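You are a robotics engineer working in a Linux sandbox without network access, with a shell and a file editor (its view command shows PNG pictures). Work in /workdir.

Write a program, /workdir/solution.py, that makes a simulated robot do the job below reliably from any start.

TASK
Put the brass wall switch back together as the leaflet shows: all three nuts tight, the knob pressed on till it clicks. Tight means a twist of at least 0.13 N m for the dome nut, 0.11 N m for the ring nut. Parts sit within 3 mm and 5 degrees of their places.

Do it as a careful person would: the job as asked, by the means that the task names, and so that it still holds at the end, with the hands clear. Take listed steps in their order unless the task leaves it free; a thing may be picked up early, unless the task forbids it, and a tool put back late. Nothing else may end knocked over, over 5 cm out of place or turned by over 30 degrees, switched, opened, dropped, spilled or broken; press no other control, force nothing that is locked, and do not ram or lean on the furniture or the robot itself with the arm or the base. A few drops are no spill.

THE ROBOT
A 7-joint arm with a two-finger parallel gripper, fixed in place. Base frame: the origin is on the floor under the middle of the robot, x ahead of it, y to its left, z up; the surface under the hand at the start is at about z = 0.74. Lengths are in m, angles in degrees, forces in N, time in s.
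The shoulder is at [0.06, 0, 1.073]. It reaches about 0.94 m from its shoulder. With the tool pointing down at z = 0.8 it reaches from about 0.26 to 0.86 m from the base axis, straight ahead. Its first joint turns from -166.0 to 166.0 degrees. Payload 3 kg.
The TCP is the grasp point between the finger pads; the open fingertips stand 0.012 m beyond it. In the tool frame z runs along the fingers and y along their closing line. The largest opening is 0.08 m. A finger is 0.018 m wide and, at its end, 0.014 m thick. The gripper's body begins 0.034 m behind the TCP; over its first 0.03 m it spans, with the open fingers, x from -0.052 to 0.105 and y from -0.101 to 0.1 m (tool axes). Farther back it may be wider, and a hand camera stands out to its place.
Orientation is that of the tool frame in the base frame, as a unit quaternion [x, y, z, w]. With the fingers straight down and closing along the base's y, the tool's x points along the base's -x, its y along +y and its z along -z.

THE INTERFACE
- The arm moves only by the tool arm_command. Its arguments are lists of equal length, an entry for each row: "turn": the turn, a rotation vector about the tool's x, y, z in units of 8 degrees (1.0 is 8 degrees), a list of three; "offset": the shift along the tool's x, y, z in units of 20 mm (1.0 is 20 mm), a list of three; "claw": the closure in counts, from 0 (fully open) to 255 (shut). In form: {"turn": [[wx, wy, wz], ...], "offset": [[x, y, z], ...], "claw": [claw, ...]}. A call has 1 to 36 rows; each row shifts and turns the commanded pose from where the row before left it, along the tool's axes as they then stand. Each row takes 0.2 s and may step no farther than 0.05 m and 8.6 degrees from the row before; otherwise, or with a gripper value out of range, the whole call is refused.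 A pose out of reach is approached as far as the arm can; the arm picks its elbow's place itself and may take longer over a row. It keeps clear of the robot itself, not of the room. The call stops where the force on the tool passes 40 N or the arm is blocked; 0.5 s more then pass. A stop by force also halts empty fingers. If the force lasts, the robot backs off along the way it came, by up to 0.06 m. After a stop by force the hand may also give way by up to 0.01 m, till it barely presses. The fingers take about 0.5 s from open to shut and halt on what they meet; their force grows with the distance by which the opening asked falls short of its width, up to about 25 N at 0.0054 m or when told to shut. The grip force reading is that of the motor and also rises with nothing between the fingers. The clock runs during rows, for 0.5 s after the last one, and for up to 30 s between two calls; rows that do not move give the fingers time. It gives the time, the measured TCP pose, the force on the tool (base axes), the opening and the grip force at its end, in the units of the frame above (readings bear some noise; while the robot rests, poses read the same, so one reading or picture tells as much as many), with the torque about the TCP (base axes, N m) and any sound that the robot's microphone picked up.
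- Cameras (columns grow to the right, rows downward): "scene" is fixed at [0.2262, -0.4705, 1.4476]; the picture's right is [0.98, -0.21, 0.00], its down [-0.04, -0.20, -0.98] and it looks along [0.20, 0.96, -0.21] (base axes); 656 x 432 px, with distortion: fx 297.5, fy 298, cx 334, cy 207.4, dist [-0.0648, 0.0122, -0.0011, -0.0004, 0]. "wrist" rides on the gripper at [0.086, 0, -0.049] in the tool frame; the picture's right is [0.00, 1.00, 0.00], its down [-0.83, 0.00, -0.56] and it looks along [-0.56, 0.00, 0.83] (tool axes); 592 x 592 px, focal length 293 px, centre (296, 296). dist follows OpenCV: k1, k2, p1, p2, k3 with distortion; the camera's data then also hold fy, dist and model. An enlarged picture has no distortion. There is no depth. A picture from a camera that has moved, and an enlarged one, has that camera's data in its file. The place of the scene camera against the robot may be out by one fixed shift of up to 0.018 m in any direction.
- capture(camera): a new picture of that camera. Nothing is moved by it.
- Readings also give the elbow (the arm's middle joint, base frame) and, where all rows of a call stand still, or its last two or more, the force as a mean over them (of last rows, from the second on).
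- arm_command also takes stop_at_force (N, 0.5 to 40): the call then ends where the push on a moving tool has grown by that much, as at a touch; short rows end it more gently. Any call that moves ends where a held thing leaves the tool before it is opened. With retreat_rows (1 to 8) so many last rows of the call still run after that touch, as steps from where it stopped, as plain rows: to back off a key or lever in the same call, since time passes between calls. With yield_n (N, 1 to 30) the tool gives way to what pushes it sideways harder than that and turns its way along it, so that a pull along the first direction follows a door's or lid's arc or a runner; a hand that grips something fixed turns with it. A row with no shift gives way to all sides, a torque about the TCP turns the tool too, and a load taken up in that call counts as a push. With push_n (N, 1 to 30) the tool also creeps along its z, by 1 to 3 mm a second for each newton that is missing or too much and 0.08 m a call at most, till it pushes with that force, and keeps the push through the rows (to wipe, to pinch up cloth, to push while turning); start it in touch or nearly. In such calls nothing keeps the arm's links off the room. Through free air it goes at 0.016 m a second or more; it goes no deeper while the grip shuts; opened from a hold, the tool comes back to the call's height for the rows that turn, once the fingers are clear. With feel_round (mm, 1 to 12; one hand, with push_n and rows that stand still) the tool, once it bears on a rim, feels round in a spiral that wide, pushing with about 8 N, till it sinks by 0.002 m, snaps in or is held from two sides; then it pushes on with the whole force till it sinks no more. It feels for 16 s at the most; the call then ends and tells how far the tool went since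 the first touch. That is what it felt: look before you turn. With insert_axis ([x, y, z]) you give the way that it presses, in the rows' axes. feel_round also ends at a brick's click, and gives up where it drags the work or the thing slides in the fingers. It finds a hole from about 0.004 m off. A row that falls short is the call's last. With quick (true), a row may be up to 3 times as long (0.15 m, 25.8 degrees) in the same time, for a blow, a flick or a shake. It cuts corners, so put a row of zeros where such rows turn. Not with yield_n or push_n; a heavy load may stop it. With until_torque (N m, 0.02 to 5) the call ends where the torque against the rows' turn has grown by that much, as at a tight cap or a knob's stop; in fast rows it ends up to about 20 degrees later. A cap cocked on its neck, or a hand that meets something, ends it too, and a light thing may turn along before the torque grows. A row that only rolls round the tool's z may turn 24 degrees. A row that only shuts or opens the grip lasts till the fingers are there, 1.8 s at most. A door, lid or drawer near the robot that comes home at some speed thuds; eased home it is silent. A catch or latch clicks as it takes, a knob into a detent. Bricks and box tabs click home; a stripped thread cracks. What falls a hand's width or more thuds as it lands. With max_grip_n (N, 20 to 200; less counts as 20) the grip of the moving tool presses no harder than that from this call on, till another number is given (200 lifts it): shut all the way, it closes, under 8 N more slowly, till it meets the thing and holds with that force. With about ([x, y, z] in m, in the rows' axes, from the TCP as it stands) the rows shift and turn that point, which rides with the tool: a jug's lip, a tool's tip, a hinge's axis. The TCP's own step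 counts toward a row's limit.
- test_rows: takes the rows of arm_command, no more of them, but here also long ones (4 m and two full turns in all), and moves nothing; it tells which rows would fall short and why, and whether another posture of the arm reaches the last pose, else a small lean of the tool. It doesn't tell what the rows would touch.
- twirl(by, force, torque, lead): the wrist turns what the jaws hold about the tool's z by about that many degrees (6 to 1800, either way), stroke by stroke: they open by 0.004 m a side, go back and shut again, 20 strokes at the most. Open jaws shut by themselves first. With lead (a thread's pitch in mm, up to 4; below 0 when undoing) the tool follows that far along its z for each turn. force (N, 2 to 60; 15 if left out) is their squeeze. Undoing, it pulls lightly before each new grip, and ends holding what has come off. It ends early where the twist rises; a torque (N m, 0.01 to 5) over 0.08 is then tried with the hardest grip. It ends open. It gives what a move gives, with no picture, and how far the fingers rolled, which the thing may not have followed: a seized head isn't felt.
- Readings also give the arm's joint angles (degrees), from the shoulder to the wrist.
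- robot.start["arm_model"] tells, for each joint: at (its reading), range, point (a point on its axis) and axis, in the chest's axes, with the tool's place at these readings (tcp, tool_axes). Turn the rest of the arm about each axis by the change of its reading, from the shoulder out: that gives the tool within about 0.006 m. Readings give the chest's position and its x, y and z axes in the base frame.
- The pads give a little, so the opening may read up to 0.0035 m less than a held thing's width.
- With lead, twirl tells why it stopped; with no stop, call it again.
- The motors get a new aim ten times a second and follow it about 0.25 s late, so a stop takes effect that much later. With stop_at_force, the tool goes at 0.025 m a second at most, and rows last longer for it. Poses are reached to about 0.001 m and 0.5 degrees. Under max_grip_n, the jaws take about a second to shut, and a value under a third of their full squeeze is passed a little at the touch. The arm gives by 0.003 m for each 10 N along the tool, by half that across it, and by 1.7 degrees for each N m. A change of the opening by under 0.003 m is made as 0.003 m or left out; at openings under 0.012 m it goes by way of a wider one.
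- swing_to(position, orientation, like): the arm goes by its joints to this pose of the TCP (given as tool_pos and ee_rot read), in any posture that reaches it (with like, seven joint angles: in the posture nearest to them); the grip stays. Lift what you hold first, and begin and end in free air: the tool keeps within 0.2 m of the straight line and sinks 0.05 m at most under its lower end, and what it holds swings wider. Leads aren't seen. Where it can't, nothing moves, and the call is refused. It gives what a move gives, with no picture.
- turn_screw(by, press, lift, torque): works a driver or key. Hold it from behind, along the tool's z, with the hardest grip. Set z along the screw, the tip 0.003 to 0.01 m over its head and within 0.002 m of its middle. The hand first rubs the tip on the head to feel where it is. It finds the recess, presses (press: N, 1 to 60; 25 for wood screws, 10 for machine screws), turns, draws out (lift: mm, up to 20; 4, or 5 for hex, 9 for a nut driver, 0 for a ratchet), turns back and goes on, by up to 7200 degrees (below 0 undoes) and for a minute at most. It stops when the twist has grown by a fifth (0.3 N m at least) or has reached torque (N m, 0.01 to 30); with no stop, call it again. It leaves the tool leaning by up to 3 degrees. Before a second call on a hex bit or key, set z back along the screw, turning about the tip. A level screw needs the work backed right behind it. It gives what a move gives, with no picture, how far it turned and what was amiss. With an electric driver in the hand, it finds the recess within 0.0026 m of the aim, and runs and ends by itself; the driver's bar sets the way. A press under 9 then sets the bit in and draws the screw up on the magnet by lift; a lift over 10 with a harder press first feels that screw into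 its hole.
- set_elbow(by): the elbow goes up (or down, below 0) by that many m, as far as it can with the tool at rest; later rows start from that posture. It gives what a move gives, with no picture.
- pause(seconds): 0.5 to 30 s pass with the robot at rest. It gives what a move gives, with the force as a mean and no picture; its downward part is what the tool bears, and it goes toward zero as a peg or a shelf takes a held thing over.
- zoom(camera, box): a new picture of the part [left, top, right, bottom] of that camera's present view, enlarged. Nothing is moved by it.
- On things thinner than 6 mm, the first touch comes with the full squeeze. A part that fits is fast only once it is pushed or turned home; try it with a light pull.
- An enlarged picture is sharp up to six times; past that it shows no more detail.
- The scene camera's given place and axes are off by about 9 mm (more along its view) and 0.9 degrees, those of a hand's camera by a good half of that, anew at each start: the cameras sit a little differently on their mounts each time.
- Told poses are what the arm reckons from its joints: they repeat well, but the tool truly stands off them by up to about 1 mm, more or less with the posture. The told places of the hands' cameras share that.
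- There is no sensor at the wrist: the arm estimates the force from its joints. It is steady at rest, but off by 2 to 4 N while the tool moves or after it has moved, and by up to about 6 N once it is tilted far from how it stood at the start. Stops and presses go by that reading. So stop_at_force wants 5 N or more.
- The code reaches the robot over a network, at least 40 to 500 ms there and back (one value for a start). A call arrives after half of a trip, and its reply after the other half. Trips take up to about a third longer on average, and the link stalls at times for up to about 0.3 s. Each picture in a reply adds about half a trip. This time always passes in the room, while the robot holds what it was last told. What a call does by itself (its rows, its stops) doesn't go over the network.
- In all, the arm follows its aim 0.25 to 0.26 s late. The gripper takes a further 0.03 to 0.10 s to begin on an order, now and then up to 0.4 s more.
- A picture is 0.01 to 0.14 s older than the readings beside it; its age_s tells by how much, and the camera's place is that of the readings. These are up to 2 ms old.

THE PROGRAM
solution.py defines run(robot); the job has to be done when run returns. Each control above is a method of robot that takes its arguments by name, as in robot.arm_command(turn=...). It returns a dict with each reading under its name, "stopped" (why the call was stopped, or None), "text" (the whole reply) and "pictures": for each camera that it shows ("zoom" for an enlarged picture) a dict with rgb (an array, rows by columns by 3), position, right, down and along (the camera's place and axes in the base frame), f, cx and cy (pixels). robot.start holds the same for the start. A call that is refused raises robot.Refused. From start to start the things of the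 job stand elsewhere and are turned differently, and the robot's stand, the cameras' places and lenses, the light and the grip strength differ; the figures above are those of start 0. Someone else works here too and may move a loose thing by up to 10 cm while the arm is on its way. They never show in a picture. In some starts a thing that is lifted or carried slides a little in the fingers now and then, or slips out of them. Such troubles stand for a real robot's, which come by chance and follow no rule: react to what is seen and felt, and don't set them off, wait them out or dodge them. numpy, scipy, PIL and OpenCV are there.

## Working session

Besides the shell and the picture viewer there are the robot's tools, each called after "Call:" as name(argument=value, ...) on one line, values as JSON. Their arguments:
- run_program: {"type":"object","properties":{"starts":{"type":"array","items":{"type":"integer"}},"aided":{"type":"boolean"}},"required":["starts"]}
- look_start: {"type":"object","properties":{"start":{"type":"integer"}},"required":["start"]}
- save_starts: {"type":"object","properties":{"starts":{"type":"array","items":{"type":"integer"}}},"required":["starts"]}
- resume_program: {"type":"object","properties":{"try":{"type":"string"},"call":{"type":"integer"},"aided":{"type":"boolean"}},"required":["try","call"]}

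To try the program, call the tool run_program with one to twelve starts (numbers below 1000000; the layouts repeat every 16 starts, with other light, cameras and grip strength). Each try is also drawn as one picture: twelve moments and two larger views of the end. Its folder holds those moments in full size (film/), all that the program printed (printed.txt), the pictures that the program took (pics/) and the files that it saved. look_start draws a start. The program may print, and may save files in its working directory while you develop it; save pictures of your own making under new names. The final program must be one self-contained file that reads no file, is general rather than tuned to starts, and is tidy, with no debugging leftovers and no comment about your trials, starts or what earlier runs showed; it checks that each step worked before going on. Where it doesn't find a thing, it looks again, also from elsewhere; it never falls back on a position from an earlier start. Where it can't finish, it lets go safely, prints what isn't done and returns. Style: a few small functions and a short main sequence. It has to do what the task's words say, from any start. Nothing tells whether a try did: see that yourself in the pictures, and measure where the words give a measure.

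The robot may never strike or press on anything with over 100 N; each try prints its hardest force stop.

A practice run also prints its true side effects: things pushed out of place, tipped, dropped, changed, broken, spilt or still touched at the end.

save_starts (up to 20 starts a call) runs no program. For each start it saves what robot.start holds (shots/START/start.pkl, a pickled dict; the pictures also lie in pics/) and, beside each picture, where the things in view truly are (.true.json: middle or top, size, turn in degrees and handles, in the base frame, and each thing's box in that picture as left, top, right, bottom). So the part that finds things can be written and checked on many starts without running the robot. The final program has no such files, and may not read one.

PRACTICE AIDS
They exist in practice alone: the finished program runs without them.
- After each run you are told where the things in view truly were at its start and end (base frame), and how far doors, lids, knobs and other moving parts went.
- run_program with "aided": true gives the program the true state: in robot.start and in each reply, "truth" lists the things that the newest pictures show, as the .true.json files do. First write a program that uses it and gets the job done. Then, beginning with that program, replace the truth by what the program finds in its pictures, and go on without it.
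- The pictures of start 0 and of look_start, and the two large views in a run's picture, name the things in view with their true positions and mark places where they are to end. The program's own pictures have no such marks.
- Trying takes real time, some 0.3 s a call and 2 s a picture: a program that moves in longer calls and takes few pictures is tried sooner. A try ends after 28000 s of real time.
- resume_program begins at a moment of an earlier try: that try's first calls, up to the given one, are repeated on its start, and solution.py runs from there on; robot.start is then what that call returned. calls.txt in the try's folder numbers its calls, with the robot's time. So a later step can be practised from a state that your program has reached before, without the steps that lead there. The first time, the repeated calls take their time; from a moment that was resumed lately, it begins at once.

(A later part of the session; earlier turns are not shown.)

Call:
run_program(starts=[32,33,34,35,36,37,38,39,40,41,42,43], aided=true)

```text
start 32: the program ran to its end; ended at 1865 s after 709 calls; force stops 1, the hardest at 40 N; side effects: none; picture: runs/034_start32/film.png
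truly, at the start (base frame, m): switch grid middle [0.227, 0.677, 0.744], turned 51.0 degrees; rocker switch middle [0.3, 0.531, 0.759], turned 118.0 degrees; rocker switch middle [0.308, 0.387, 0.759], turned -137.0 degrees; dimmer module middle [0.551, 0.47, 0.766], turned -57.0 degrees; pilot lamp middle [0.38, 0.591, 0.759], turned 115.0 degrees; brass cover plate middle [0.719, 0.221, 0.746], turned 36.0 degrees; dome nut middle [0.365, 0.44, 0.747], turned 166.0 degrees; dome nut middle [0.279, 0.448, 0.747], turned 37.0 degrees; ring nut middle [0.596, 0.348, 0.744], turned -143.0 degrees; dimmer knob middle [0.566, 0.188, 0.75], turned 117.0 degrees
truly, at the end (base frame, m): switch grid middle [0.488, 0.432, 0.787], turned 135.0 degrees; rocker switch middle [0.455, 0.465, 0.79], turned 135.0 degrees; rocker switch middle [0.477, 0.443, 0.79], turned 135.0 degrees; pilot lamp middle [0.521, 0.399, 0.79], turned 135.0 degrees; brass cover plate middle [0.489, 0.431, 0.797], turned -45.0 degrees; dome nut middle [0.541, 0.378, 0.815], turned 141.0 degrees; dome nut middle [0.434, 0.485, 0.815], turned 75.0 degrees; dimmer knob middle [0.5, 0.422, 0.816], turned -63.0 degrees; leaflet middle [0.642, 0.591, 0.873], turned -45.0 degrees
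{0: 1, 2: 1, 3: 1, 6: 1, 7: 1, 8: 4}

start 33: the program ran to its end; ended at 428 s after 174 calls; force stops 0; side effects: none; picture: runs/034_start33/film.png
truly, at the start (base frame, m): switch grid middle [0.33, 0.497, 0.744], turned -133.0 degrees; rocker switch middle [0.422, 0.698, 0.759], turned -70.0 degrees; rocker switch middle [0.476, 0.41, 0.759], turned -60.0 degrees; dimmer module middle [0.406, 0.316, 0.766], turned -149.0 degrees; pilot lamp middle [0.657, 0.251, 0.759], turned 23.0 degrees; brass cover plate middle [0.854, 0.21, 0.746], turned 26.0 degrees; dome nut middle [0.353, 0.356, 0.747], turned -17.0 degrees; dome nut middle [0.807, 0.324, 0.747], turned -41.0 degrees; ring nut middle [0.685, 0.348, 0.744], turned 49.0 degrees; dimmer knob middle [0.547, 0.325, 0.75], turned -65.0 degrees
truly, at the end (base frame, m): switch grid middle [0.56, 0.431, 0.787], turned -45.0 degrees; rocker switch middle [0.527, 0.464, 0.79], turned -45.0 degrees; rocker switch middle [0.549, 0.442, 0.79], turned -45.0 degrees; dimmer module middle [0.574, 0.421, 0.811], turned -46.0 degrees; dome nut middle [0.353, 0.356, 0.747], turned -17.0 degrees; dimmer knob middle [0.547, 0.325, 0.75], turned -65.0 degrees; leaflet middle [0.727, 0.6, 0.873], turned -45.0 degrees
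GAVE UP 3 the arm didn't get where it was sent
{3: 5}

start 34: the program ran to its end; ended at 1712 s after 495 calls; force stops 0; side effects: sw knob on the floor; picture: runs/034_start34/film.png
truly, at the start (base frame, m): switch grid middle [0.276, 0.773, 0.744], turned 152.0 degrees; rocker switch middle [0.276, 0.452, 0.759], turned 127.0 degrees; rocker switch middle [0.304, 0.517, 0.759], turned -91.0 degrees; dimmer module middle [0.369, 0.363, 0.766], turned -129.0 degrees; pilot lamp middle [0.482, 0.282, 0.759], turned 84.0 degrees; brass cover plate middle [0.665, 0.206, 0.746], turned 70.0 degrees; dome nut middle [0.599, 0.377, 0.747], turned -120.0 degrees; dome nut middle [0.564, 0.541, 0.747], turned 142.0 degrees; ring nut middle [0.656, 0.421, 0.744], turned -105.0 degrees; dimmer knob middle [0.425, 0.422, 0.75], turned 30.0 degrees
truly, at the end (base frame, m): 
GAVE UP 3 no dimmer was found
{2: 2, 3: 5}

start 35: the program ran to its end; ended at 2603 s after 1016 calls; force stops 1, the hardest at 58 N; side effects: sw nut0 on the floor; picture: runs/034_start35/film.png
truly, at the start (base frame, m): switch grid middle [0.784, 0.164, 0.744], turned 48.0 degrees; rocker switch middle [0.7, 0.311, 0.759], turned 138.0 degrees; rocker switch middle [0.658, 0.062, 0.759], turned -123.0 degrees; dimmer module middle [0.569, 0.091, 0.766], turned 97.0 degrees; pilot lamp middle [0.675, -0.241, 0.759], turned -153.0 degrees; brass cover plate middle [0.832, -0.247, 0.746], turned -87.0 degrees; dome nut middle [0.549, 0.0, 0.747], turned 133.0 degrees; dome nut middle [0.631, -0.17, 0.747], turned -70.0 degrees; ring nut middle [0.852, 0.024, 0.744], turned 5.0 degrees; dimmer knob middle [0.674, -0.087, 0.75],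 turned 34.0 degrees
truly, at the end (base frame, m): switch grid middle [0.749, -0.04, 0.787], turned 90.0 degrees; rocker switch middle [0.749, 0.005, 0.79], turned -90.0 degrees; rocker switch middle [0.749, -0.025, 0.79], turned 90.0 degrees; dimmer module middle [0.728, -0.053, 0.818], turned -105.0 degrees; pilot lamp middle [0.749, -0.087, 0.79], turned 90.0 degrees; brass cover plate middle [0.732, -0.037, 0.817], turned -105.0 degrees; dome nut middle [0.75, 0.036, 0.815], turned -130.0 degrees; ring nut middle [0.728, -0.05, 0.832], turned 61.0 degrees; dimmer knob middle [0.622, -0.081, 0.75], turned 33.0 degrees; leaflet middle [0.989, -0.04, 0.873], turned -90.0 degrees
GAVE UP 8 there is no way to grasp the dome
{2: 1, 4: 2, 5: 4, 7: 2, 8: 5}

start 36: the program ran to its end; ended at 2828 s after 661 calls; force stops 0; side effects: sw rocker2 on the floor; picture: runs/034_start36/film.png
truly, at the start (base frame, m): switch grid middle [0.397, 0.627, 0.744], turned 137.0 degrees; rocker switch middle [0.196, 0.535, 0.759], turned -61.0 degrees; rocker switch middle [0.51, 0.159, 0.759], turned 9.0 degrees; dimmer module middle [0.351, 0.35, 0.766], turned -141.0 degrees; pilot lamp middle [0.579, 0.465, 0.759], turned 70.0 degrees; brass cover plate middle [0.601, 0.178, 0.746], turned 138.0 degrees; dome nut middle [0.456, 0.19, 0.747], turned -87.0 degrees; dome nut middle [0.66, 0.277, 0.747], turned -114.0 degrees; ring nut middle [0.521, 0.3, 0.744], turned -107.0 degrees; dimmer knob middle [0.836, 0.161, 0.75], turned -20.0 degrees; leaflet middle [0.692, 0.565, 0.873], turned -45.0 degrees
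truly, at the end (base frame, m): switch grid middle [0.524, 0.396, 0.787], turned -45.0 degrees; rocker switch middle [0.491, 0.428, 0.79], turned -44.0 degrees; rocker switch middle [0.254, 0.214, 0.013], turned 173.0 degrees; dimmer module middle [0.351, 0.35, 0.766], turned -141.0 degrees; pilot lamp middle [0.431, 0.333, 0.759], turned 39.0 degrees; brass cover plate middle [0.601, 0.178, 0.746], turned 138.0 degrees; dome nut middle [0.456, 0.19, 0.747], turned -87.0 degrees; dome nut middle [0.66, 0.277, 0.747], turned -114.0 degrees; ring nut middle [0.521, 0.3, 0.744], turned -107.0 degrees; leaflet middle [0.692, 0.565, 0.873], turned -45.0 degrees
GAVE UP 2 the fingers closed on 0 mm instead of the rocker
{1: 2, 2: 5}

start 37: the program ran to its end; ended at 3148 s after 1210 calls; force stops 0; side effects: none; picture: runs/034_start37/film.png
truly, at the start (base frame, m): switch grid middle [0.449, 0.706, 0.744], turned -59.0 degrees; rocker switch middle [0.375, 0.616, 0.759], turned -22.0 degrees; rocker switch middle [0.382, 0.404, 0.759], turned 154.0 degrees; dimmer module middle [0.614, 0.556, 0.766], turned -43.0 degrees; pilot lamp middle [0.48, 0.452, 0.759], turned 148.0 degrees; brass cover plate middle [0.841, 0.273, 0.746], turned -15.0 degrees; dome nut middle [0.557, 0.62, 0.747], turned 17.0 degrees; dome nut middle [0.705, 0.374, 0.747], turned -32.0 degrees; ring nut middle [0.765, 0.385, 0.744], turned 161.0 degrees; dimmer knob middle [0.759, 0.451, 0.75], turned -75.0 degrees
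truly, at the end (base frame, m): switch grid middle [0.595, 0.467, 0.787], turned 135.0 degrees; rocker switch middle [0.584, 0.478, 0.79], turned -45.0 degrees; rocker switch middle [0.562, 0.5, 0.79], turned -45.0 degrees; pilot lamp middle [0.628, 0.434, 0.79], turned -45.0 degrees; brass cover plate middle [0.594, 0.467, 0.797], turned -45.0 degrees; dome nut middle [0.648, 0.413, 0.815], turned 62.0 degrees; dome nut middle [0.54, 0.521, 0.815], turned 14.0 degrees; dimmer knob middle [0.607, 0.456, 0.817], turned 55.0 degrees; leaflet middle [0.763, 0.636, 0.873], turned -45.0 degrees
GAVE UP 9 the knob didn't click
{0: 1, 2: 1, 3: 4, 4: 2, 6: 1, 7: 1, 8: 1, 9: 5}

start 38: the program ran to its end; ended at 3137 s after 1277 calls; force stops 1, the hardest at 40 N; side effects: none; picture: runs/034_start38/film.png
truly, at the start (base frame, m): switch grid middle [0.397, 0.656, 0.744], turned -75.0 degrees; rocker switch middle [0.197, 0.636, 0.759], turned 96.0 degrees; rocker switch middle [0.461, 0.375, 0.759], turned 111.0 degrees; dimmer module middle [0.53, 0.565, 0.766], turned 137.0 degrees; pilot lamp middle [0.41, 0.426, 0.759], turned 62.0 degrees; brass cover plate middle [0.715, 0.312, 0.746], turned 48.0 degrees; dome nut middle [0.626, 0.448, 0.747], turned 30.0 degrees; dome nut middle [0.71, 0.193, 0.747], turned -68.0 degrees; ring nut middle [0.342, 0.46, 0.744], turned -10.0 degrees; dimmer knob middle [0.592, 0.329, 0.75], turned -122.0 degrees
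truly, at the end (base frame, m): switch grid middle [0.524, 0.467, 0.787], turned -45.0 degrees; rocker switch middle [0.491, 0.5, 0.79], turned 136.0 degrees; rocker switch middle [0.513, 0.479, 0.79], turned 135.0 degrees; pilot lamp middle [0.557, 0.434, 0.79], turned 135.0 degrees; brass cover plate middle [0.523, 0.468, 0.797], turned -45.0 degrees; dome nut middle [0.47, 0.52, 0.815], turned -43.0 degrees; dome nut middle [0.577, 0.413, 0.815], turned 91.0 degrees; dimmer knob middle [0.535, 0.457, 0.816], turned 41.0 degrees; leaflet middle [0.692, 0.635, 0.873], turned -45.0 degrees
{1: 1, 3: 4, 4: 1, 6: 1, 7: 2, 8: 1}

start 39: the program ran to its end; ended at 2097 s after 862 calls; force stops 0; side effects: sw nut1 on the floor; sw cover is still touched; picture: runs/034_start39/film.png
truly, at the start (base frame, m): switch grid middle [0.216, 0.586, 0.744], turned -64.0 degrees; rocker switch middle [0.393, 0.462, 0.759], turned 49.0 degrees; rocker switch middle [0.476, 0.309, 0.759], turned 93.0 degrees; dimmer module middle [0.464, 0.391, 0.766], turned 144.0 degrees; pilot lamp middle [0.672, 0.416, 0.759], turned 36.0 degrees; brass cover plate middle [0.718, 0.237, 0.746], turned -38.0 degrees; dome nut middle [0.577, 0.266, 0.747], turned 105.0 degrees; dome nut middle [0.403, 0.318, 0.747], turned 165.0 degrees; ring nut middle [0.467, 0.245, 0.744], turned 94.0 degrees; dimmer knob middle [0.55, 0.552, 0.75], turned 135.0 degrees
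truly, at the end (base frame, m): switch grid middle [0.488, 0.503, 0.787], turned -45.0 degrees; rocker switch middle [0.455, 0.536, 0.79], turned 135.0 degrees; rocker switch middle [0.476, 0.514, 0.79], turned 135.0 degrees; dimmer module middle [0.414, 0.399, 0.767], turned -170.0 degrees; pilot lamp middle [0.521, 0.47, 0.79], turned -45.0 degrees; brass cover plate middle [0.398, 0.396, 0.764], turned 10.0 degrees; dome nut middle [0.434, 0.556, 0.815], turned 57.0 degrees; ring nut middle [0.411, 0.399, 0.779], turned -166.0 degrees; dimmer knob middle [0.551, 0.341, 0.75], turned 128.0 degrees; leaflet middle [0.638, 0.684, 0.873], turned -44.0 degrees
GAVE UP 8 the hand met something on its way to the dome
{0: 2, 1: 1, 2: 1, 3: 1, 4: 1, 7: 2, 8: 5}

start 40: the program ran to its end; ended at 1740 s after 532 calls; force stops 0; side effects: sw pilot on the floor; picture: runs/034_start40/film.png
truly, at the start (base frame, m): switch grid middle [0.4, 0.754, 0.744], turned -84.0 degrees; rocker switch middle [0.313, 0.64, 0.759], turned -8.0 degrees; rocker switch middle [0.39, 0.493, 0.759], turned 27.0 degrees; dimmer module middle [0.465, 0.444, 0.766], turned 6.0 degrees; pilot lamp middle [0.51, 0.598, 0.759], turned -58.0 degrees; brass cover plate middle [0.758, 0.278, 0.746], turned -101.0 degrees; dome nut middle [0.681, 0.519, 0.747], turned -135.0 degrees; dome nut middle [0.471, 0.368, 0.747], turned 43.0 degrees; ring nut middle [0.577, 0.352, 0.744], turned 89.0 degrees; dimmer knob middle [0.558, 0.277, 0.75], turned 103.0 degrees
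truly, at the end (base frame, m): switch grid middle [0.594, 0.467, 0.787], turned -45.0 degrees; rocker switch middle [0.561, 0.499, 0.79], turned -45.0 degrees; rocker switch middle [0.584, 0.478, 0.79], turned 135.0 degrees; dimmer module middle [0.605, 0.456, 0.797], turned 135.0 degrees; pilot lamp middle [-0.415, 0.364, 0.02], turned 139.0 degrees; brass cover plate middle [0.758, 0.278, 0.746], turned -101.0 degrees; dome nut middle [0.658, 0.305, 0.747], turned -45.0 degrees; dome nut middle [0.471, 0.368, 0.747], turned 43.0 degrees; ring nut middle [0.577, 0.352, 0.744], turned 89.0 degrees; dimmer knob middle [0.558, 0.277, 0.75], turned 103.0 degrees; leaflet middle [0.763, 0.636, 0.873], turned -45.0 degrees
GAVE UP 4 no lamp was found
{1: 1, 2: 1, 4: 5}

start 41: the program ran to its end; ended at 2326 s after 858 calls; force stops 0; side effects: sw knob on the floor; picture: runs/034_start41/film.png
truly, at the start (base frame, m): switch grid middle [0.395, 0.668, 0.744], turned 27.0 degrees; rocker switch middle [0.221, 0.666, 0.759], turned 124.0 degrees; rocker switch middle [0.41, 0.394, 0.759], turned 163.0 degrees; dimmer module middle [0.267, 0.539, 0.766], turned 48.0 degrees; pilot lamp middle [0.455, 0.589, 0.759], turned 9.0 degrees; brass cover plate middle [0.7, 0.143, 0.746], turned -41.0 degrees; dome nut middle [0.562, 0.525, 0.747], turned 160.0 degrees; dome nut middle [0.543, 0.316, 0.747], turned -109.0 degrees; ring nut middle [0.411, 0.292, 0.744], turned -1.0 degrees; dimmer knob middle [0.785, 0.327, 0.75], turned -53.0 degrees
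truly, at the end (base frame, m): switch grid middle [0.558, 0.432, 0.787], turned -45.0 degrees; rocker switch middle [0.525, 0.465, 0.79], turned 135.0 degrees; rocker switch middle [0.547, 0.443, 0.79], turned 135.0 degrees; dimmer module middle [0.569, 0.422, 0.797], turned 134.0 degrees; pilot lamp middle [0.591, 0.4, 0.79], turned 135.0 degrees; brass cover plate middle [0.558, 0.432, 0.797], turned -45.0 degrees; dome nut middle [0.612, 0.378, 0.815], turned 87.0 degrees; dome nut middle [0.425, 0.573, 0.747], turned -103.0 degrees; ring nut middle [0.569, 0.422, 0.809], turned 77.0 degrees; leaflet middle [0.727, 0.6, 0.873], turned -45.0 degrees
GAVE UP 9 the fingers closed on 0 mm instead of the knob
{1: 1, 3: 1, 5: 1, 6: 1, 7: 1, 9: 5}

start 42: the program ran to its end; ended at 3537 s after 733 calls; force stops 0; side effects: none; picture: runs/034_start42/film.png
truly, at the start (base frame, m): switch grid middle [0.479, 0.631, 0.744], turned -49.0 degrees; rocker switch middle [0.465, 0.458, 0.759], turned -158.0 degrees; rocker switch middle [0.35, 0.461, 0.759], turned 86.0 degrees; dimmer module middle [0.74, 0.425, 0.766], turned 9.0 degrees; pilot lamp middle [0.416, 0.409, 0.759], turned -144.0 degrees; brass cover plate middle [0.867, 0.192, 0.746], turned 137.0 degrees; dome nut middle [0.634, 0.274, 0.747], turned 38.0 degrees; dome nut middle [0.752, 0.274, 0.747], turned 25.0 degrees; ring nut middle [0.545, 0.392, 0.744], turned -111.0 degrees; dimmer knob middle [0.697, 0.233, 0.75], turned 152.0 degrees
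truly, at the end (base frame, m): switch grid middle [0.63, 0.431, 0.787], turned -45.0 degrees; rocker switch middle [0.335, 0.508, 0.753], turned -1.0 degrees; rocker switch middle [0.35, 0.461, 0.759], turned 86.0 degrees; dimmer module middle [0.74, 0.425, 0.766], turned 9.0 degrees; pilot lamp middle [0.416, 0.409, 0.759], turned -144.0 degrees; brass cover plate middle [0.867, 0.192, 0.746], turned 137.0 degrees; dome nut middle [0.634, 0.274, 0.747], turned 38.0 degrees; dome nut middle [0.752, 0.274, 0.747], turned 25.0 degrees; dimmer knob middle [0.697, 0.233, 0.75], turned 152.0 degrees
GAVE UP 1 the ring isn't where it was seen
{0: 1, 1: 5}

start 43: the program ran to its end; ended at 1928 s after 750 calls; force stops 0; side effects: none; picture: runs/034_start43/film.png
truly, at the start (base frame, m): switch grid middle [0.411, 0.687, 0.744], turned 37.0 degrees; rocker switch middle [0.531, 0.684, 0.759], turned -105.0 degrees; rocker switch middle [0.488, 0.529, 0.759], turned -55.0 degrees; dimmer module middle [0.636, 0.609, 0.766], turned -151.0 degrees; pilot lamp middle [0.244, 0.684, 0.759], turned 26.0 degrees; brass cover plate middle [0.84, 0.355, 0.746], turned 118.0 degrees; dome nut middle [0.45, 0.592, 0.747], turned -133.0 degrees; dome nut middle [0.754, 0.237, 0.747], turned -8.0 degrees; ring nut middle [0.564, 0.343, 0.744], turned 97.0 degrees; dimmer knob middle [0.451, 0.45, 0.75], turned -105.0 degrees
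truly, at the end (base frame, m): switch grid middle [0.595, 0.538, 0.787], turned 135.0 degrees; rocker switch middle [0.562, 0.57, 0.79], turned -45.0 degrees; rocker switch middle [0.584, 0.548, 0.79], turned -45.0 degrees; pilot lamp middle [0.627, 0.504, 0.79], turned 135.0 degrees; brass cover plate middle [0.594, 0.537, 0.797], turned -45.0 degrees; dome nut middle [0.54, 0.591, 0.815], turned 109.0 degrees; dome nut middle [0.648, 0.484, 0.815], turned -117.0 degrees; dimmer knob middle [0.605, 0.527, 0.816], turned 73.0 degrees; leaflet middle [0.763, 0.706, 0.873], turned -45.0 degrees
{1: 2, 3: 1, 7: 3}
```

```bash
cd /workdir; grep -c DROP runs/034_start*/log.txt | tr '\n' ' '; P="DROP|SETBACK|SLIP|STOPPED|short|examine|set down|grasp .*(lying|rough)|reach|heard|pressed"; for s in 33 34 36; do echo "--- $s"; grep -E "$P" runs/034_start$s/log.txt | cut -c1-170 | awk 'NR<=34'; done
```

```text
runs/034_start32/log.txt:6 runs/034_start33/log.txt:1 runs/034_start34/log.txt:1 runs/034_start35/log.txt:3 runs/034_start36/log.txt:2 runs/034_start37/log.txt:4 runs/034_start38/log.txt:6 runs/034_start39/log.txt:5 runs/034_start40/log.txt:3 runs/034_start41/log.txt:6 runs/034_start42/log.txt:2 runs/034_start43/log.txt:2 --- 33
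95 226 set down rocker [-100.  -130.   105.3] lean 0 tilt 0 gap -0.0001
131 299 DROP dimmer [ 15.3  -0.1 126.3] 0
132 300 SETBACK dropped
154 354 examine dimmer 0.28 [-202.1 -257.7  -30.9] 14 T[335.9  34.4  76.8] y-46 t10
161 384 examine dimmer 0.76 [14.1 -0.  44.6] 11 T[-0.3  0.3  1. ] y-46 t10
162 416 EXTRA {'out of reach, approached as far as the arm can': 'row 6 (row 6: joint 1 at its end (1 is at the shoulder); short by 0.002 m and 5.0 degrees)'}
162 416 short [ -8.   12.1   6.9   2.    7.2 -37.1] None
162 416 SETBACK the arm didn't get where it was sent
166 420 EXTRA {'out of reach, approached as far as the arm can': 'row 4 (row 4: joint 1 at its end (1 is at the shoulder); short by 0.007 m and 4.0 degrees)'}
166 420 short [-228.5  -30.2  101.1   -3.7    4.6 -171.3] None
166 420 SETBACK the arm didn't get where it was sent
170 424 EXTRA {'out of reach, approached as far as the arm can': 'row 2 (row 2: joint 1 at its end (1 is at the shoulder); short by 0.007 m and 4.0 degrees)'}
170 424 short [-214.7  -28.9   94.3   -3.9    4.1 -159.2] None
170 424 SETBACK the arm didn't get where it was sent
174 428 EXTRA {'out of reach, approached as far as the arm can': 'row 2 (row 2: joint 1 at its end (1 is at the shoulder); short by 0.007 m and 3.0 degrees)'}
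174 428 short [-201.1  -27.8   87.5   -3.6    2.7 -147.7] None
174 428 SETBACK the arm didn't get where it was sent
--- 34
50 133 set down dome [180. -50. 120.] lean 0 tilt 0 gap -0.0
67 176 set down grid [-320.   -50.   107.6] lean 16 tilt 0 gap 0.0
125 318 STOPPED stopped in row 5: the held thing left the tool; the commanded pose is now the measured one [0.2, 1.4, -0.9]
125 318 SLIP at [-140.1 -119.7   95.6]
125 318 SETBACK a part slipped out of the fingers
147 374 examine rocker 0.84 [-140.6 -120.    -0.2] 0 T[-0.4  0.3  0.1] y-93 t0
154 410 examine dome 0.94 [167.1 -10.3  -0.7] 1 T[ 0.3  0.1 -0.2] y-120 t0
161 432 examine dome 0.94 [179.3 -49.9  -0.5] 1 T[-0.4 -0.4 -0.4] y172 t0
172 462 STOPPED stopped in row 5: the held thing left the tool; the commanded pose is now the measured one [-0.1, 1.1, 0.5]
172 462 SLIP at [-98.1 -79.1 108.4]
172 462 SETBACK a part slipped out of the fingers
194 518 examine rocker 0.82 [-120.3 -100.8   -0.6] 0 T[-0.3  0.1  0.4] y-81 t0
201 554 examine dome 0.93 [167.1 -10.4  -0.6] 0 T[ 0.3  0.2 -0.3] y-120 t0
208 576 examine dome 0.94 [179.3 -49.8  -0.6] 1 T[-0.5 -0.4 -0.3] y172 t0
221 608 set down rocker [-120.  -110.    23.7] lean 0 tilt 0 gap 0.0
257 687 DROP dimmer [ 14.9 -67.6 127.5] 25
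258 689 EXTRA {'heard': 'thud, thud'}
258 689 SLIP at [ 22.  -71.6 131.6]
258 689 SETBACK dropped
286 749 examine dimmer 0.22 [151.7 132.8  -5.6] 30 
293 780 examine dimmer 0.38 [-35.2 -18.8  93.5] 129 
300 829 examine dimmer 0.44 [-47.9 -21.6  58. ] 3 
307 878 examine dimmer 0.45 [89.2 -8.5  1.3] 98 
314 926 examine dome 0.94 [167.1 -10.4  -0.1] 1 
321 948 examine dome 0.96 [179.4 -49.8  -0.7] 1 
321 948 SETBACK no dimmer was found
348 1017 examine dimmer 0.27 [145.7 130.2 -21.6] 24 
355 1048 examine dimmer 0.41 [-12.5 -11.8  73.4] 61 
362 1096 examine dimmer 0.41 [-45.6 -26.9  94.9] 161 
369 1145 examine dimmer 0.42 [  3.5 -10.   80.6] 132 
376 1194 examine dome 0.99 [167.1 -10.3  -0.6] 1 
383 1216 examine dome 0.96 [179.5 -49.7  -0.4] 0 
383 1216 SETBACK no dimmer was found
410 1284 examine dimmer 0.22 [147.4 130.  -22.3] 23 
--- 36
71 185 DROP rocker [-259.8  -99.4  127.1] 25
72 187 EXTRA {'heard': 'thud'}
72 187 SLIP at [-251.  -101.1  131.2]
72 187 SETBACK dropped
95 250 examine rocker 0.63 [-261.6 -109.4   10.2] 83 T[ 0.8 -0.1  0.3] y-64 t82
102 284 examine rocker 0.35 [-179.1  144.2   32. ] 65 T[-258.8 -114.   -27.1] y-64 t82
109 319 examine rocker 0.31 [180.4 165.8   7.2] 16 T[-253.9 -223.5   -6.3] y9 t0
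116 353 examine rocker 0.4 [-152.7  140.2   28.3] 67 T[-274.9  -92.9  -22.7] y-64 t82
123 388 examine rocker 0.31 [125.6 177.   11.6] 115 T[-214.8 -261.7   15.3] y9 t0
130 422 examine rocker 0.37 [ 67.3 109.4  18.1] 111 T[-150.  -279.4    7.6] y9 t0
137 455 examine rocker 0.29 [ 61.8 113.4  10. ] 83 T[-149.7 -287.     6.5] y9 t0
144 486 examine rocker 0.56 [ 7.9 44.4 10.4] 86 T[ -56.2 -280.5    7.2] y9 t0
151 533 examine rocker 0.45 [-48.7  44.3  30.8] 136 T[-268.9   45.3   -4.4] y-64 t82
158 580 examine rocker 0.45 [99.4  1.1 46.3] 132 T[ -94.1 -177.2  -14.7] y9 t0
158 580 grasp rocker ('lying', 42, 48, 11, 8.1, 91) 9.6 T[ 0.8 -0.1  0.3] y-64 t82
169 634 set down rocker [-280.  -110.   160.4] lean 33 tilt 0 gap -0.0001
186 688 set down lamp [ -20.  -110.    84.7] lean 0 tilt 0 gap -0.0001
190 698 grasp rocker ('rough', 45, 2, 47, 6.9, 108) -22.6 T[ -56.2 -280.5    7.2] y9 t0
196 715 SETBACK the fingers closed on 0 mm instead of the rocker
218 775 examine rocker 0.32 [-167.6  139.6   46.9] 86 T[-270.  -109.2  -29.1] y-64 t0
225 811 examine rocker 0.3 [181.  164.6   7.3] 14 T[-253.9 -222.7   -6.5] y9 t0
232 843 examine rocker 0.72 [-279.9 -110.1   -0.3] 0 T[0.2 0.4 0.5] y-64 t0
239 878 examine rocker 0.28 [-164.   135.2   37.2] 73 T[-270.  -101.5  -23.8] y-64 t0
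246 913 examine rocker 0.27 [180.3 170.1   7.9] 23 T[-255.3 -225.    -6.2] y9 t0
253 949 examine rocker 0.3 [135.5 109.1  17.2] 108 T[-198.1 -231.6    7.4] y9 t0
260 982 examine rocker 0.28 [-138.5  149.7   -2.8] 10 T[-285.7  -81.7    3.2] y-64 t0
267 1018 examine rocker 0.36 [ 71.7 109.4  18.8] 113 T[-152.9 -276.2    7.5] y9 t0
274 1050 examine rocker 0.31 [ 36.  109.8  13.1] 102 T[-129.8 -301.3    9.8] y9 t0
281 1083 examine rocker 0.49 [18.7  1.5 61.1] 98 T[ -40.2 -238.   -39.6] y9 t0
288 1131 examine rocker 0.43 [-47.9  44.9  31.3] 136 T[-275.7   41.4    1.1] y-64 t0
295 1178 examine rocker 0.47 [ 80.9 -12.1  42.5] 136 T[ -70.6 -162.1  -10.1] y9 t0
302 1225 examine lamp 0.84 [ -19.9 -109.7   -0.1] 0 T[-0.2  0.5  0.7] y39 t0
323 1282 SETBACK no rocker was found
345 1340 examine rocker 0.3 [-159.   140.9   30.3] 64 T[ -32.6 -189.6   11.4] y-44 t0
```

```bash
cd /workdir && P="DROP|SETBACK|SLIP at|short|examine|set down|grasp .*(lying|rough)|reach|pressed|inspect (ring|dome|knob)"; f(){ echo "--- $1"; grep -E "$P" runs/034_start$1/log.txt | awk -v a=$2 -v b=$3 '$1>=a && $1<=b' | cut -c1-125; }; grep -E "DROP|SETBACK" runs/034_start35/log.txt runs/034_start39/log.txt runs/034_start37/log.txt | cut -d: -f2 | grep -v "SETBACK dropped" | cut -c1-90; f 42 0 330 | head -30
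```

```text
109 265 SETBACK a part slipped out of the fingers
207 504 SETBACK the fingers closed on 0 mm instead of the lamp
248 620 DROP lamp [ 45.4  -0.5 127.9] 25
388 977 SETBACK the plate couldn't be taken upright
446 1122 SETBACK a part slipped out of the fingers
475 1200 SETBACK there is no way to grasp the ring
514 1310 SETBACK a part slipped out of the fingers
612 1559 SETBACK the dome isn't where it was seen
660 1673 DROP dome [  96.2 -100.8  108.5] 25
734 1844 DROP dome [ -16.4 -159.9  110. ] 25
772 1939 SETBACK the arm didn't get where it was sent
865 2189 SETBACK the fingers closed on 0 mm instead of the dome
937 2380 SETBACK there is no way to grasp the dome
1016 2602 SETBACK there is no way to grasp the dome
47 115 SETBACK a part slipped out of the fingers
80 200 DROP grid [-241.3 -128.7  106.8] 0
136 328 DROP rocker [-39.2 -87.  126.9] 0
206 515 DROP rocker [ 46.1 -61.8 126. ] 0
270 661 SETBACK a part slipped out of the fingers
363 890 DROP lamp [ 97.1  24.6 126. ] 25
533 1300 DROP dome [-71.7  -5.2 110.1] 0
584 1426 SETBACK there is no way to grasp the dome
666 1618 SETBACK the hand met something on its way to the dome
701 1698 SETBACK the hand met something on its way to the dome
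736 1778 SETBACK the hand met something on its way to the dome
827 2015 SETBACK the hand met something on its way to the dome
862 2097 SETBACK the hand met something on its way to the dome
69 180 DROP grid [-215.7  -73.2  107.3] 0
139 350 DROP rocker [-64.4  -5.9 126.3] 0
194 498 SETBACK a part slipped out of the fingers
244 650 SETBACK the fingers closed on 33 mm instead of the dimmer
486 1361 SETBACK the dimmer isn't where it was put
538 1529 SETBACK a part slipped out of the fingers
631 1775 DROP lamp [ 19.9 -25.9 126.7] 25
662 1866 SETBACK a part slipped out of the fingers
778 2164 SETBACK a part slipped out of the fingers
864 2362 SETBACK a part slipped out of the fingers
989 2654 DROP dome [ 35.9  -7.3 109.6] 0
1102 2909 SETBACK the knob didn't click
1129 2969 SETBACK the knob didn't click
1156 3028 SETBACK the knob didn't click
1183 3088 SETBACK the knob didn't click
1210 3147 SETBACK the knob didn't click
--- 42
50 156 examine rocker 0.31 [179.7 176.9  14.2] 119 T[-404.7   41.1   13.5] y-158 t0
57 189 examine rocker 0.23 [124.2 108.7   8. ] 80 T[-341.8   25.3    7.2] y-158 t0
64 224 examine rocker 0.29 [-157.3  139.6   31.7] 51 T[-164.3 -190.   -24.9] y-158 t0
71 260 examine rocker 0.24 [ 91.2 151.2  59.1] 174 T[-333.7  -15.2  -21.9] y-158 t0
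78 295 examine rocker 0.19 [ 39.7 119.2  10.3] 137 T[-285.3  -38.    22.1] y-158 t0
85 331 examine rocker 0.22 [ 21.3 107.9  12.3] 97 T[-268.6  -47.     8.7] y-158 t0
92 366 examine rocker 0.35 [61.4 -0.1 72.1] 137 T[-198.    79.4  -39.7] y-158 t0
99 415 examine rocker 0.35 [-73.3  22.5  10.1] 39 T[-138.6  -46.1   -6.1] y-158 t0
106 463 examine rocker 0.35 [99.1 -7.1 59. ] 165 T[-226.2  106.4  -22.4] y-158 t0
117 519 DROP grid [-65.3   9.6 107.7] 0
118 521 SETBACK dropped
140 586 examine grid 0.9 [-65.4  12.3  42.3] 0 T[0.4 0.4 0.3] y-50 t0
151 626 set down grid [  20.  -170.   175.2] lean 0 tilt 0 gap -0.0
186 705 DROP rocker [-122.3  -84.4  127.3] 25
187 707 SLIP at [-124.2  -92.6  130.7]
187 707 SETBACK dropped
209 762 examine rocker 0.32 [180.5 176.8  14.1] 119 T[-520.2   44.7   13.6] y86 t0
216 799 examine rocker 0.23 [-161.1  155.7    0.5] 11 T[-291.4 -143.3   -6.3] y-1 t82
223 835 examine rocker 0.27 [117.  175.5  17.8] 125 T[-475.1   -0.1   11.6] y86 t0
230 870 examine rocker 0.26 [120.2 175.4  17.9] 125 T[-477.2    2.1   11.6] y86 t0
237 905 examine rocker 0.34 [-154.9  140.1   30.4] 54 T[-296.9 -139.1  -28.7] y-1 t82
244 942 examine rocker 0.2 [ 30.5 154.1  42. ] 48 T[-421.9  -63.8  -35.9] y86 t0
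251 979 examine rocker 0.31 [46.8 15.6 65.1] 76 T[-310.4   65.3  -51.1] y86 t0
258 1027 examine rocker 0.33 [-58.1 -19.4  83.6] 133 T[-235.    11.6  -52.3] y86 t0
265 1076 examine rocker 0.41 [100.1 -11.   52. ] 165 T[-338.4  112.2  -15.3] y86 t0
272 1124 examine rocker 0.25 [164.9 106.3  11.1] 94 T[-484.    58.6    8.7] y86 t0
279 1160 examine rocker 0.34 [-148.6  143.1   24.8] 51 T[-303.  -136.2  -24. ] y-1 t82
286 1196 examine rocker 0.27 [118.8 175.6  17.6] 124 T[-476.2    1.1   11.6] y86 t0
293 1232 examine rocker 0.24 [ 83.8 112.7  26.2] 134 T[-427.4    0.3    5.5] y86 t0
```

```bash
cd /workdir; ls; wc -l src/*; ls runs | tail -8; cat dev/build.sh
```

```text
data
dev
pics
runs
shots
solution.py
src
src_v1
start0
tmp
   10 src/00_head.py
  100 src/10_geometry.py
  122 src/20_parts.py
  116 src/30_vision.py
   76 src/35_search.py
   43 src/37_fallen.py
  130 src/40_hand.py
  111 src/45_room.py
   93 src/50_bench.py
   98 src/55_survey.py
  161 src/60_handling.py
  158 src/70_fitting.py
   44 src/90_main.py
 1262 total
034_start36
034_start37
034_start38
034_start39
034_start40
034_start41
034_start42
034_start43
#!/bin/bash
# usage: build.sh out files...
out=$1; shift; : > $out; first=1
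for f in "$@"; do [ $first = 1 ] || printf '\n\n' >> $out; first=0; cat $f >> $out; done
```

```bash
cd /workdir; cat src/00_head* src/10_geometry* src/20_parts*
```

```text
"""Puts the brass wall switch together: grid, four modules, cover plate, three nuts, knob."""
from contextlib import suppress
from dataclasses import dataclass
from itertools import chain

import cv2
import numpy as np
from numpy.linalg import inv, norm
from scipy.spatial import ConvexHull, cKDTree
from scipy.spatial.transform import Rotation
MM = 0.001


def shift(x=0.0, y=0.0, z=0.0):
    pose = np.eye(4)
    pose[:3, 3] = x, y, z
    return pose


def turn(x=0.0, y=0.0, z=0.0):
    """The pose of a rotation vector, in degrees."""
    pose = np.eye(4)
    pose[:3, :3] = cv2.Rodrigues(np.radians([x, y, z], dtype=float))[0]
    return pose


def nudge(step):
    """The pose of a small step: a shift in mm and a rotation vector in degrees."""
    return shift(*np.multiply(step[:3], MM)) @ turn(*step[3:])


def step_between(start, end):
    """The step, as nudge takes it, that leads from one pose to another."""
    change = inv(start) @ end
    return np.r_[change[:3, 3] / MM, Rotation.from_matrix(change[:3, :3]).as_rotvec(degrees=True)]


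def apply(pose, points):
    return np.asarray(points) @ pose[:3, :3].T + pose[:3, 3]


def heading(pose):
    return np.degrees(np.arctan2(pose[1, 0], pose[0, 0]))


def tilt(pose):
    return np.degrees(np.arccos(np.clip(pose[2, 2], -1, 1)))


def wrap(angle, period=360.0):
    return (angle + period / 2) % period - period / 2


def upright(pose, z):
    return shift(*pose[:2, 3], z) @ turn(z=heading(pose))


def lattice(xs, ys, z):
    return np.stack(np.broadcast_arrays(xs, ys[:, None], z), -1)


def shifts(span, cell):
    """All level shifts within a span."""
    steps = np.arange(-span, span + cell / 2, cell)
    return lattice(steps, steps, 0).reshape(-1, 3)


def rectangle(length, width, z, x=0.0):
    return MM * np.array([[x + i * length / 2, j * width / 2, z] for i, j in ((1, 1), (-1, 1), (-1, -1), (1, -1))])


def circle(diameter, z, x=0.0, y=0.0):
    angles = np.linspace(0, 2 * np.pi, 24, endpoint=False)
    return MM * np.c_[x + diameter / 2 * np.cos(angles), y + diameter / 2 * np.sin(angles), np.full(24, z)]


def sides(corners):
    return np.stack([corners, np.roll(corners, -1, 0)], 1)


def half_spaces(corners):
    return np.unique(ConvexHull(corners).equations.round(7), axis=0)


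class Shape:
    """A rigid thing as convex solids, the edges that show on it and points on its surface. Its origin is the
    middle of its foot; measures are given in mm."""

    def __init__(self):
        self.solids, self.rounds, self.edges, self.points = [], [], np.zeros((0, 2, 3)), np.zeros((0, 3))

    def solid(self, corners, points):
        self.solids.append(half_spaces(corners))
        self.points = np.vstack([self.points, corners, points])
        return self

    def marks(self, *loops):
        self.edges = np.concatenate([self.edges] + [sides(loop) for loop in loops])
        return self

    def block(self, length, width, bottom, top, taper=0.0):
        low, high = rectangle(length, width, bottom), rectangle(length - 2 * taper, width - 2 * taper, top)
        self.edges = np.concatenate([self.edges, np.stack([low, high], 1)])
        xs, ys = (np.linspace(-half, half, int(half / 0.003) + 2) for half in high[0, :2])
        return self.marks(low, high).solid(np.vstack([low, high]), lattice(xs, ys, top * MM).reshape(-1, 3))

    def turned(self, *profile, x=0.0):
        """A round solid from its (diameter, height) pairs."""
        self.rounds.append(np.vstack([circle(diameter, z, x) for diameter, z in profile]))
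        return self.solid(self.rounds[-1], self.rounds[-1].mean(0))
STUDS = (-76.0, 76.0)
WINDOWS = (-46.5, -15.5, 15.5, 46.5)


def module():
    return Shape().block(22, 34, 1, 20).block(27, 42, 20, 28)


def strip(thickness):
    return Shape().block(176, 58, 0, thickness).marks(*(circle(6, thickness, x) for x in STUDS))


def back_box():
    box = Shape().block(220, 100, 0, 13.4).block(176.3, 58.2, 15.3, 41.8).marks(rectangle(170, 53, 42.7))
    for x in STUDS:
        box.turned((5, 42), (5, 68), (3, 70), x=x).marks(*(circle(7.3, 15, np.sign(x) * 98, y) for y in (-38, 38)))
    return box


def leaflet():
    face = MM * np.array([[210, 0, 1], [-210, 0, 1], [-210, 138, 264], [210, 138, 264]])
    points = np.linspace(np.linspace(face[0], face[1], 36), np.linspace(face[3], face[2], 36), 26).reshape(-1, 3)
    return Shape().marks(face).solid(np.vstack([face, face + (0, 2 * MM, -MM)]), points)


SHAPES = {
    "box": back_box(),
    "leaflet": leaflet(),
    "grid": strip(8).marks(*(rectangle(23, 35, 8, x) for x in WINDOWS)),
    "plate": strip(12).marks(*(rectangle(17.4, 29.4, 12, x) for x in WINDOWS[:2]),
                             circle(11.4, 12, WINDOWS[2]), circle(13.4, 12, WINDOWS[3])),
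    "rocker": module().block(16, 28, 28, 34.3).block(16, 28, 34.3, 37.5, taper=2),
    "dimmer": module().turned((10, 28), (10, 37), (8.5, 38)).turned((6, 38), (6, 50), (4, 51)),
    "lamp": module().turned((12, 28), (12, 33.7), (8, 36.5)).marks(circle(8, 36.5)),
    "dome": Shape().turned((17.7, 0), (17.7, 8.5), (17, 10.2), (15.5, 11.7), (13, 13), (9.6, 14.1), (5.6, 14.8), (1.2, 15))
                   .marks(circle(17.2, 0), circle(7.8, 0)),
    "ring": Shape().turned((17.5, 0), (17.5, 8)).marks(circle(17.3, 8), circle(10.8, 8), circle(17, 0), circle(10.8, 0)),
    "knob": Shape().turned((26.8, 0), (26.8, 17), (24, 20)).marks(circle(24, 20), circle(26.2, 0), circle(21, 0)),
}

# The height at which each thing's colour is sought, and that colour against the table's.
COLOURS = {
    "box": (13, (0.62, 0.72, 0.9)),
    "grid": (8, (0.91, 0.98, 1.1)),
    "plate": (12, (0.76, 0.71, 0.52)),
    "rocker": (28, (1.2, 1.26, 1.4)),
    "lamp": (24, (1.03, 0.66, 0.7)),
    "dimmer": (24, (0.62, 0.66, 0.75)),
    "knob": (15, (0.62, 0.66, 0.75)),
    "dome": (8, (0.87, 0.81, 0.6)),
    "ring": (6, (0.8, 0.85, 0.94)),
}
# The other ways that a part can lie on a flat top, as turns about its x and y.
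LIES = {
    "rocker": [(0, 82), (78, 0), (0, 135), (133, 0), (180, 0)],
    "dimmer": [(0, 82), (78, 0), (0, 117), (130, 0)],
    "lamp": [(0, 82), (78, 0), (0, 138), (153, 0)],
    "dome": [(0, 90), (0, 180)],
    "knob": [(0, 90), (0, 180)],
    "ring": [(0, 90)],
}
STRIPS = ("grid", "plate")
ROUND = ("dome", "ring", "knob")
PITCH = {"dome": 0.8 * MM, "ring": 1.5 * MM}
TWIST = {"dome": 0.13, "ring": 0.11}


@dataclass(eq=False)
class Step:
    """A part's place along the box, the thing that guides it there, and the heights of its foot over the table (mm):
    where it meets the guide, where it lies when it is put on, and where it sits when it is screwed or pressed home."""
    kind: str
    x: float
    guide: str
    entry: float
    lying: float
    home: float

    def rest(self, box):
        return box @ shift(self.x * MM, 0, self.lying * MM)

    def seat(self, box):
        return box @ shift(self.x * MM, 0, self.home * MM)


STEPS = [Step("grid", 0, "box", 70, 43, 43),
         *(Step(kind, x, "grid", 51, 31, 31) for kind, x in zip(("rocker", "rocker", "dimmer", "lamp"), WINDOWS)),
         Step("plate", 0, "box", 72, 51, 51),
         Step("ring", WINDOWS[2], "dimmer", 72.3, 72.3, 63),
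         *(Step("dome", x, "box", 68, 68, 63) for x in STUDS),
         Step("knob", WINDOWS[2], "ring", 82, 67.5, 65.5)]


@dataclass(eq=False)
class Thing:
    kind: str
    pose: np.ndarray

    @property
    def shape(self):
        return SHAPES[self.kind]

    @property
    def points(self):
        return apply(self.pose, self.shape.points)

    @property
    def solids(self):
        return [planes @ inv(self.pose) for planes in self.shape.solids]

    def crate(self, margin):
        """The corners of a block round the thing."""
        length, width, height = 2 * abs(self.shape.points).max(0) / MM * (1, 1, 0.5) + margin * np.array([2, 2, 1])
        return apply(self.pose, np.vstack([rectangle(length, width, 0), rectangle(length, width, height)]))


def points_of(things):
    return np.vstack([thing.points for thing in things])


def solids_of(things):
    return [solid for thing in things for solid in thing.solids]
```

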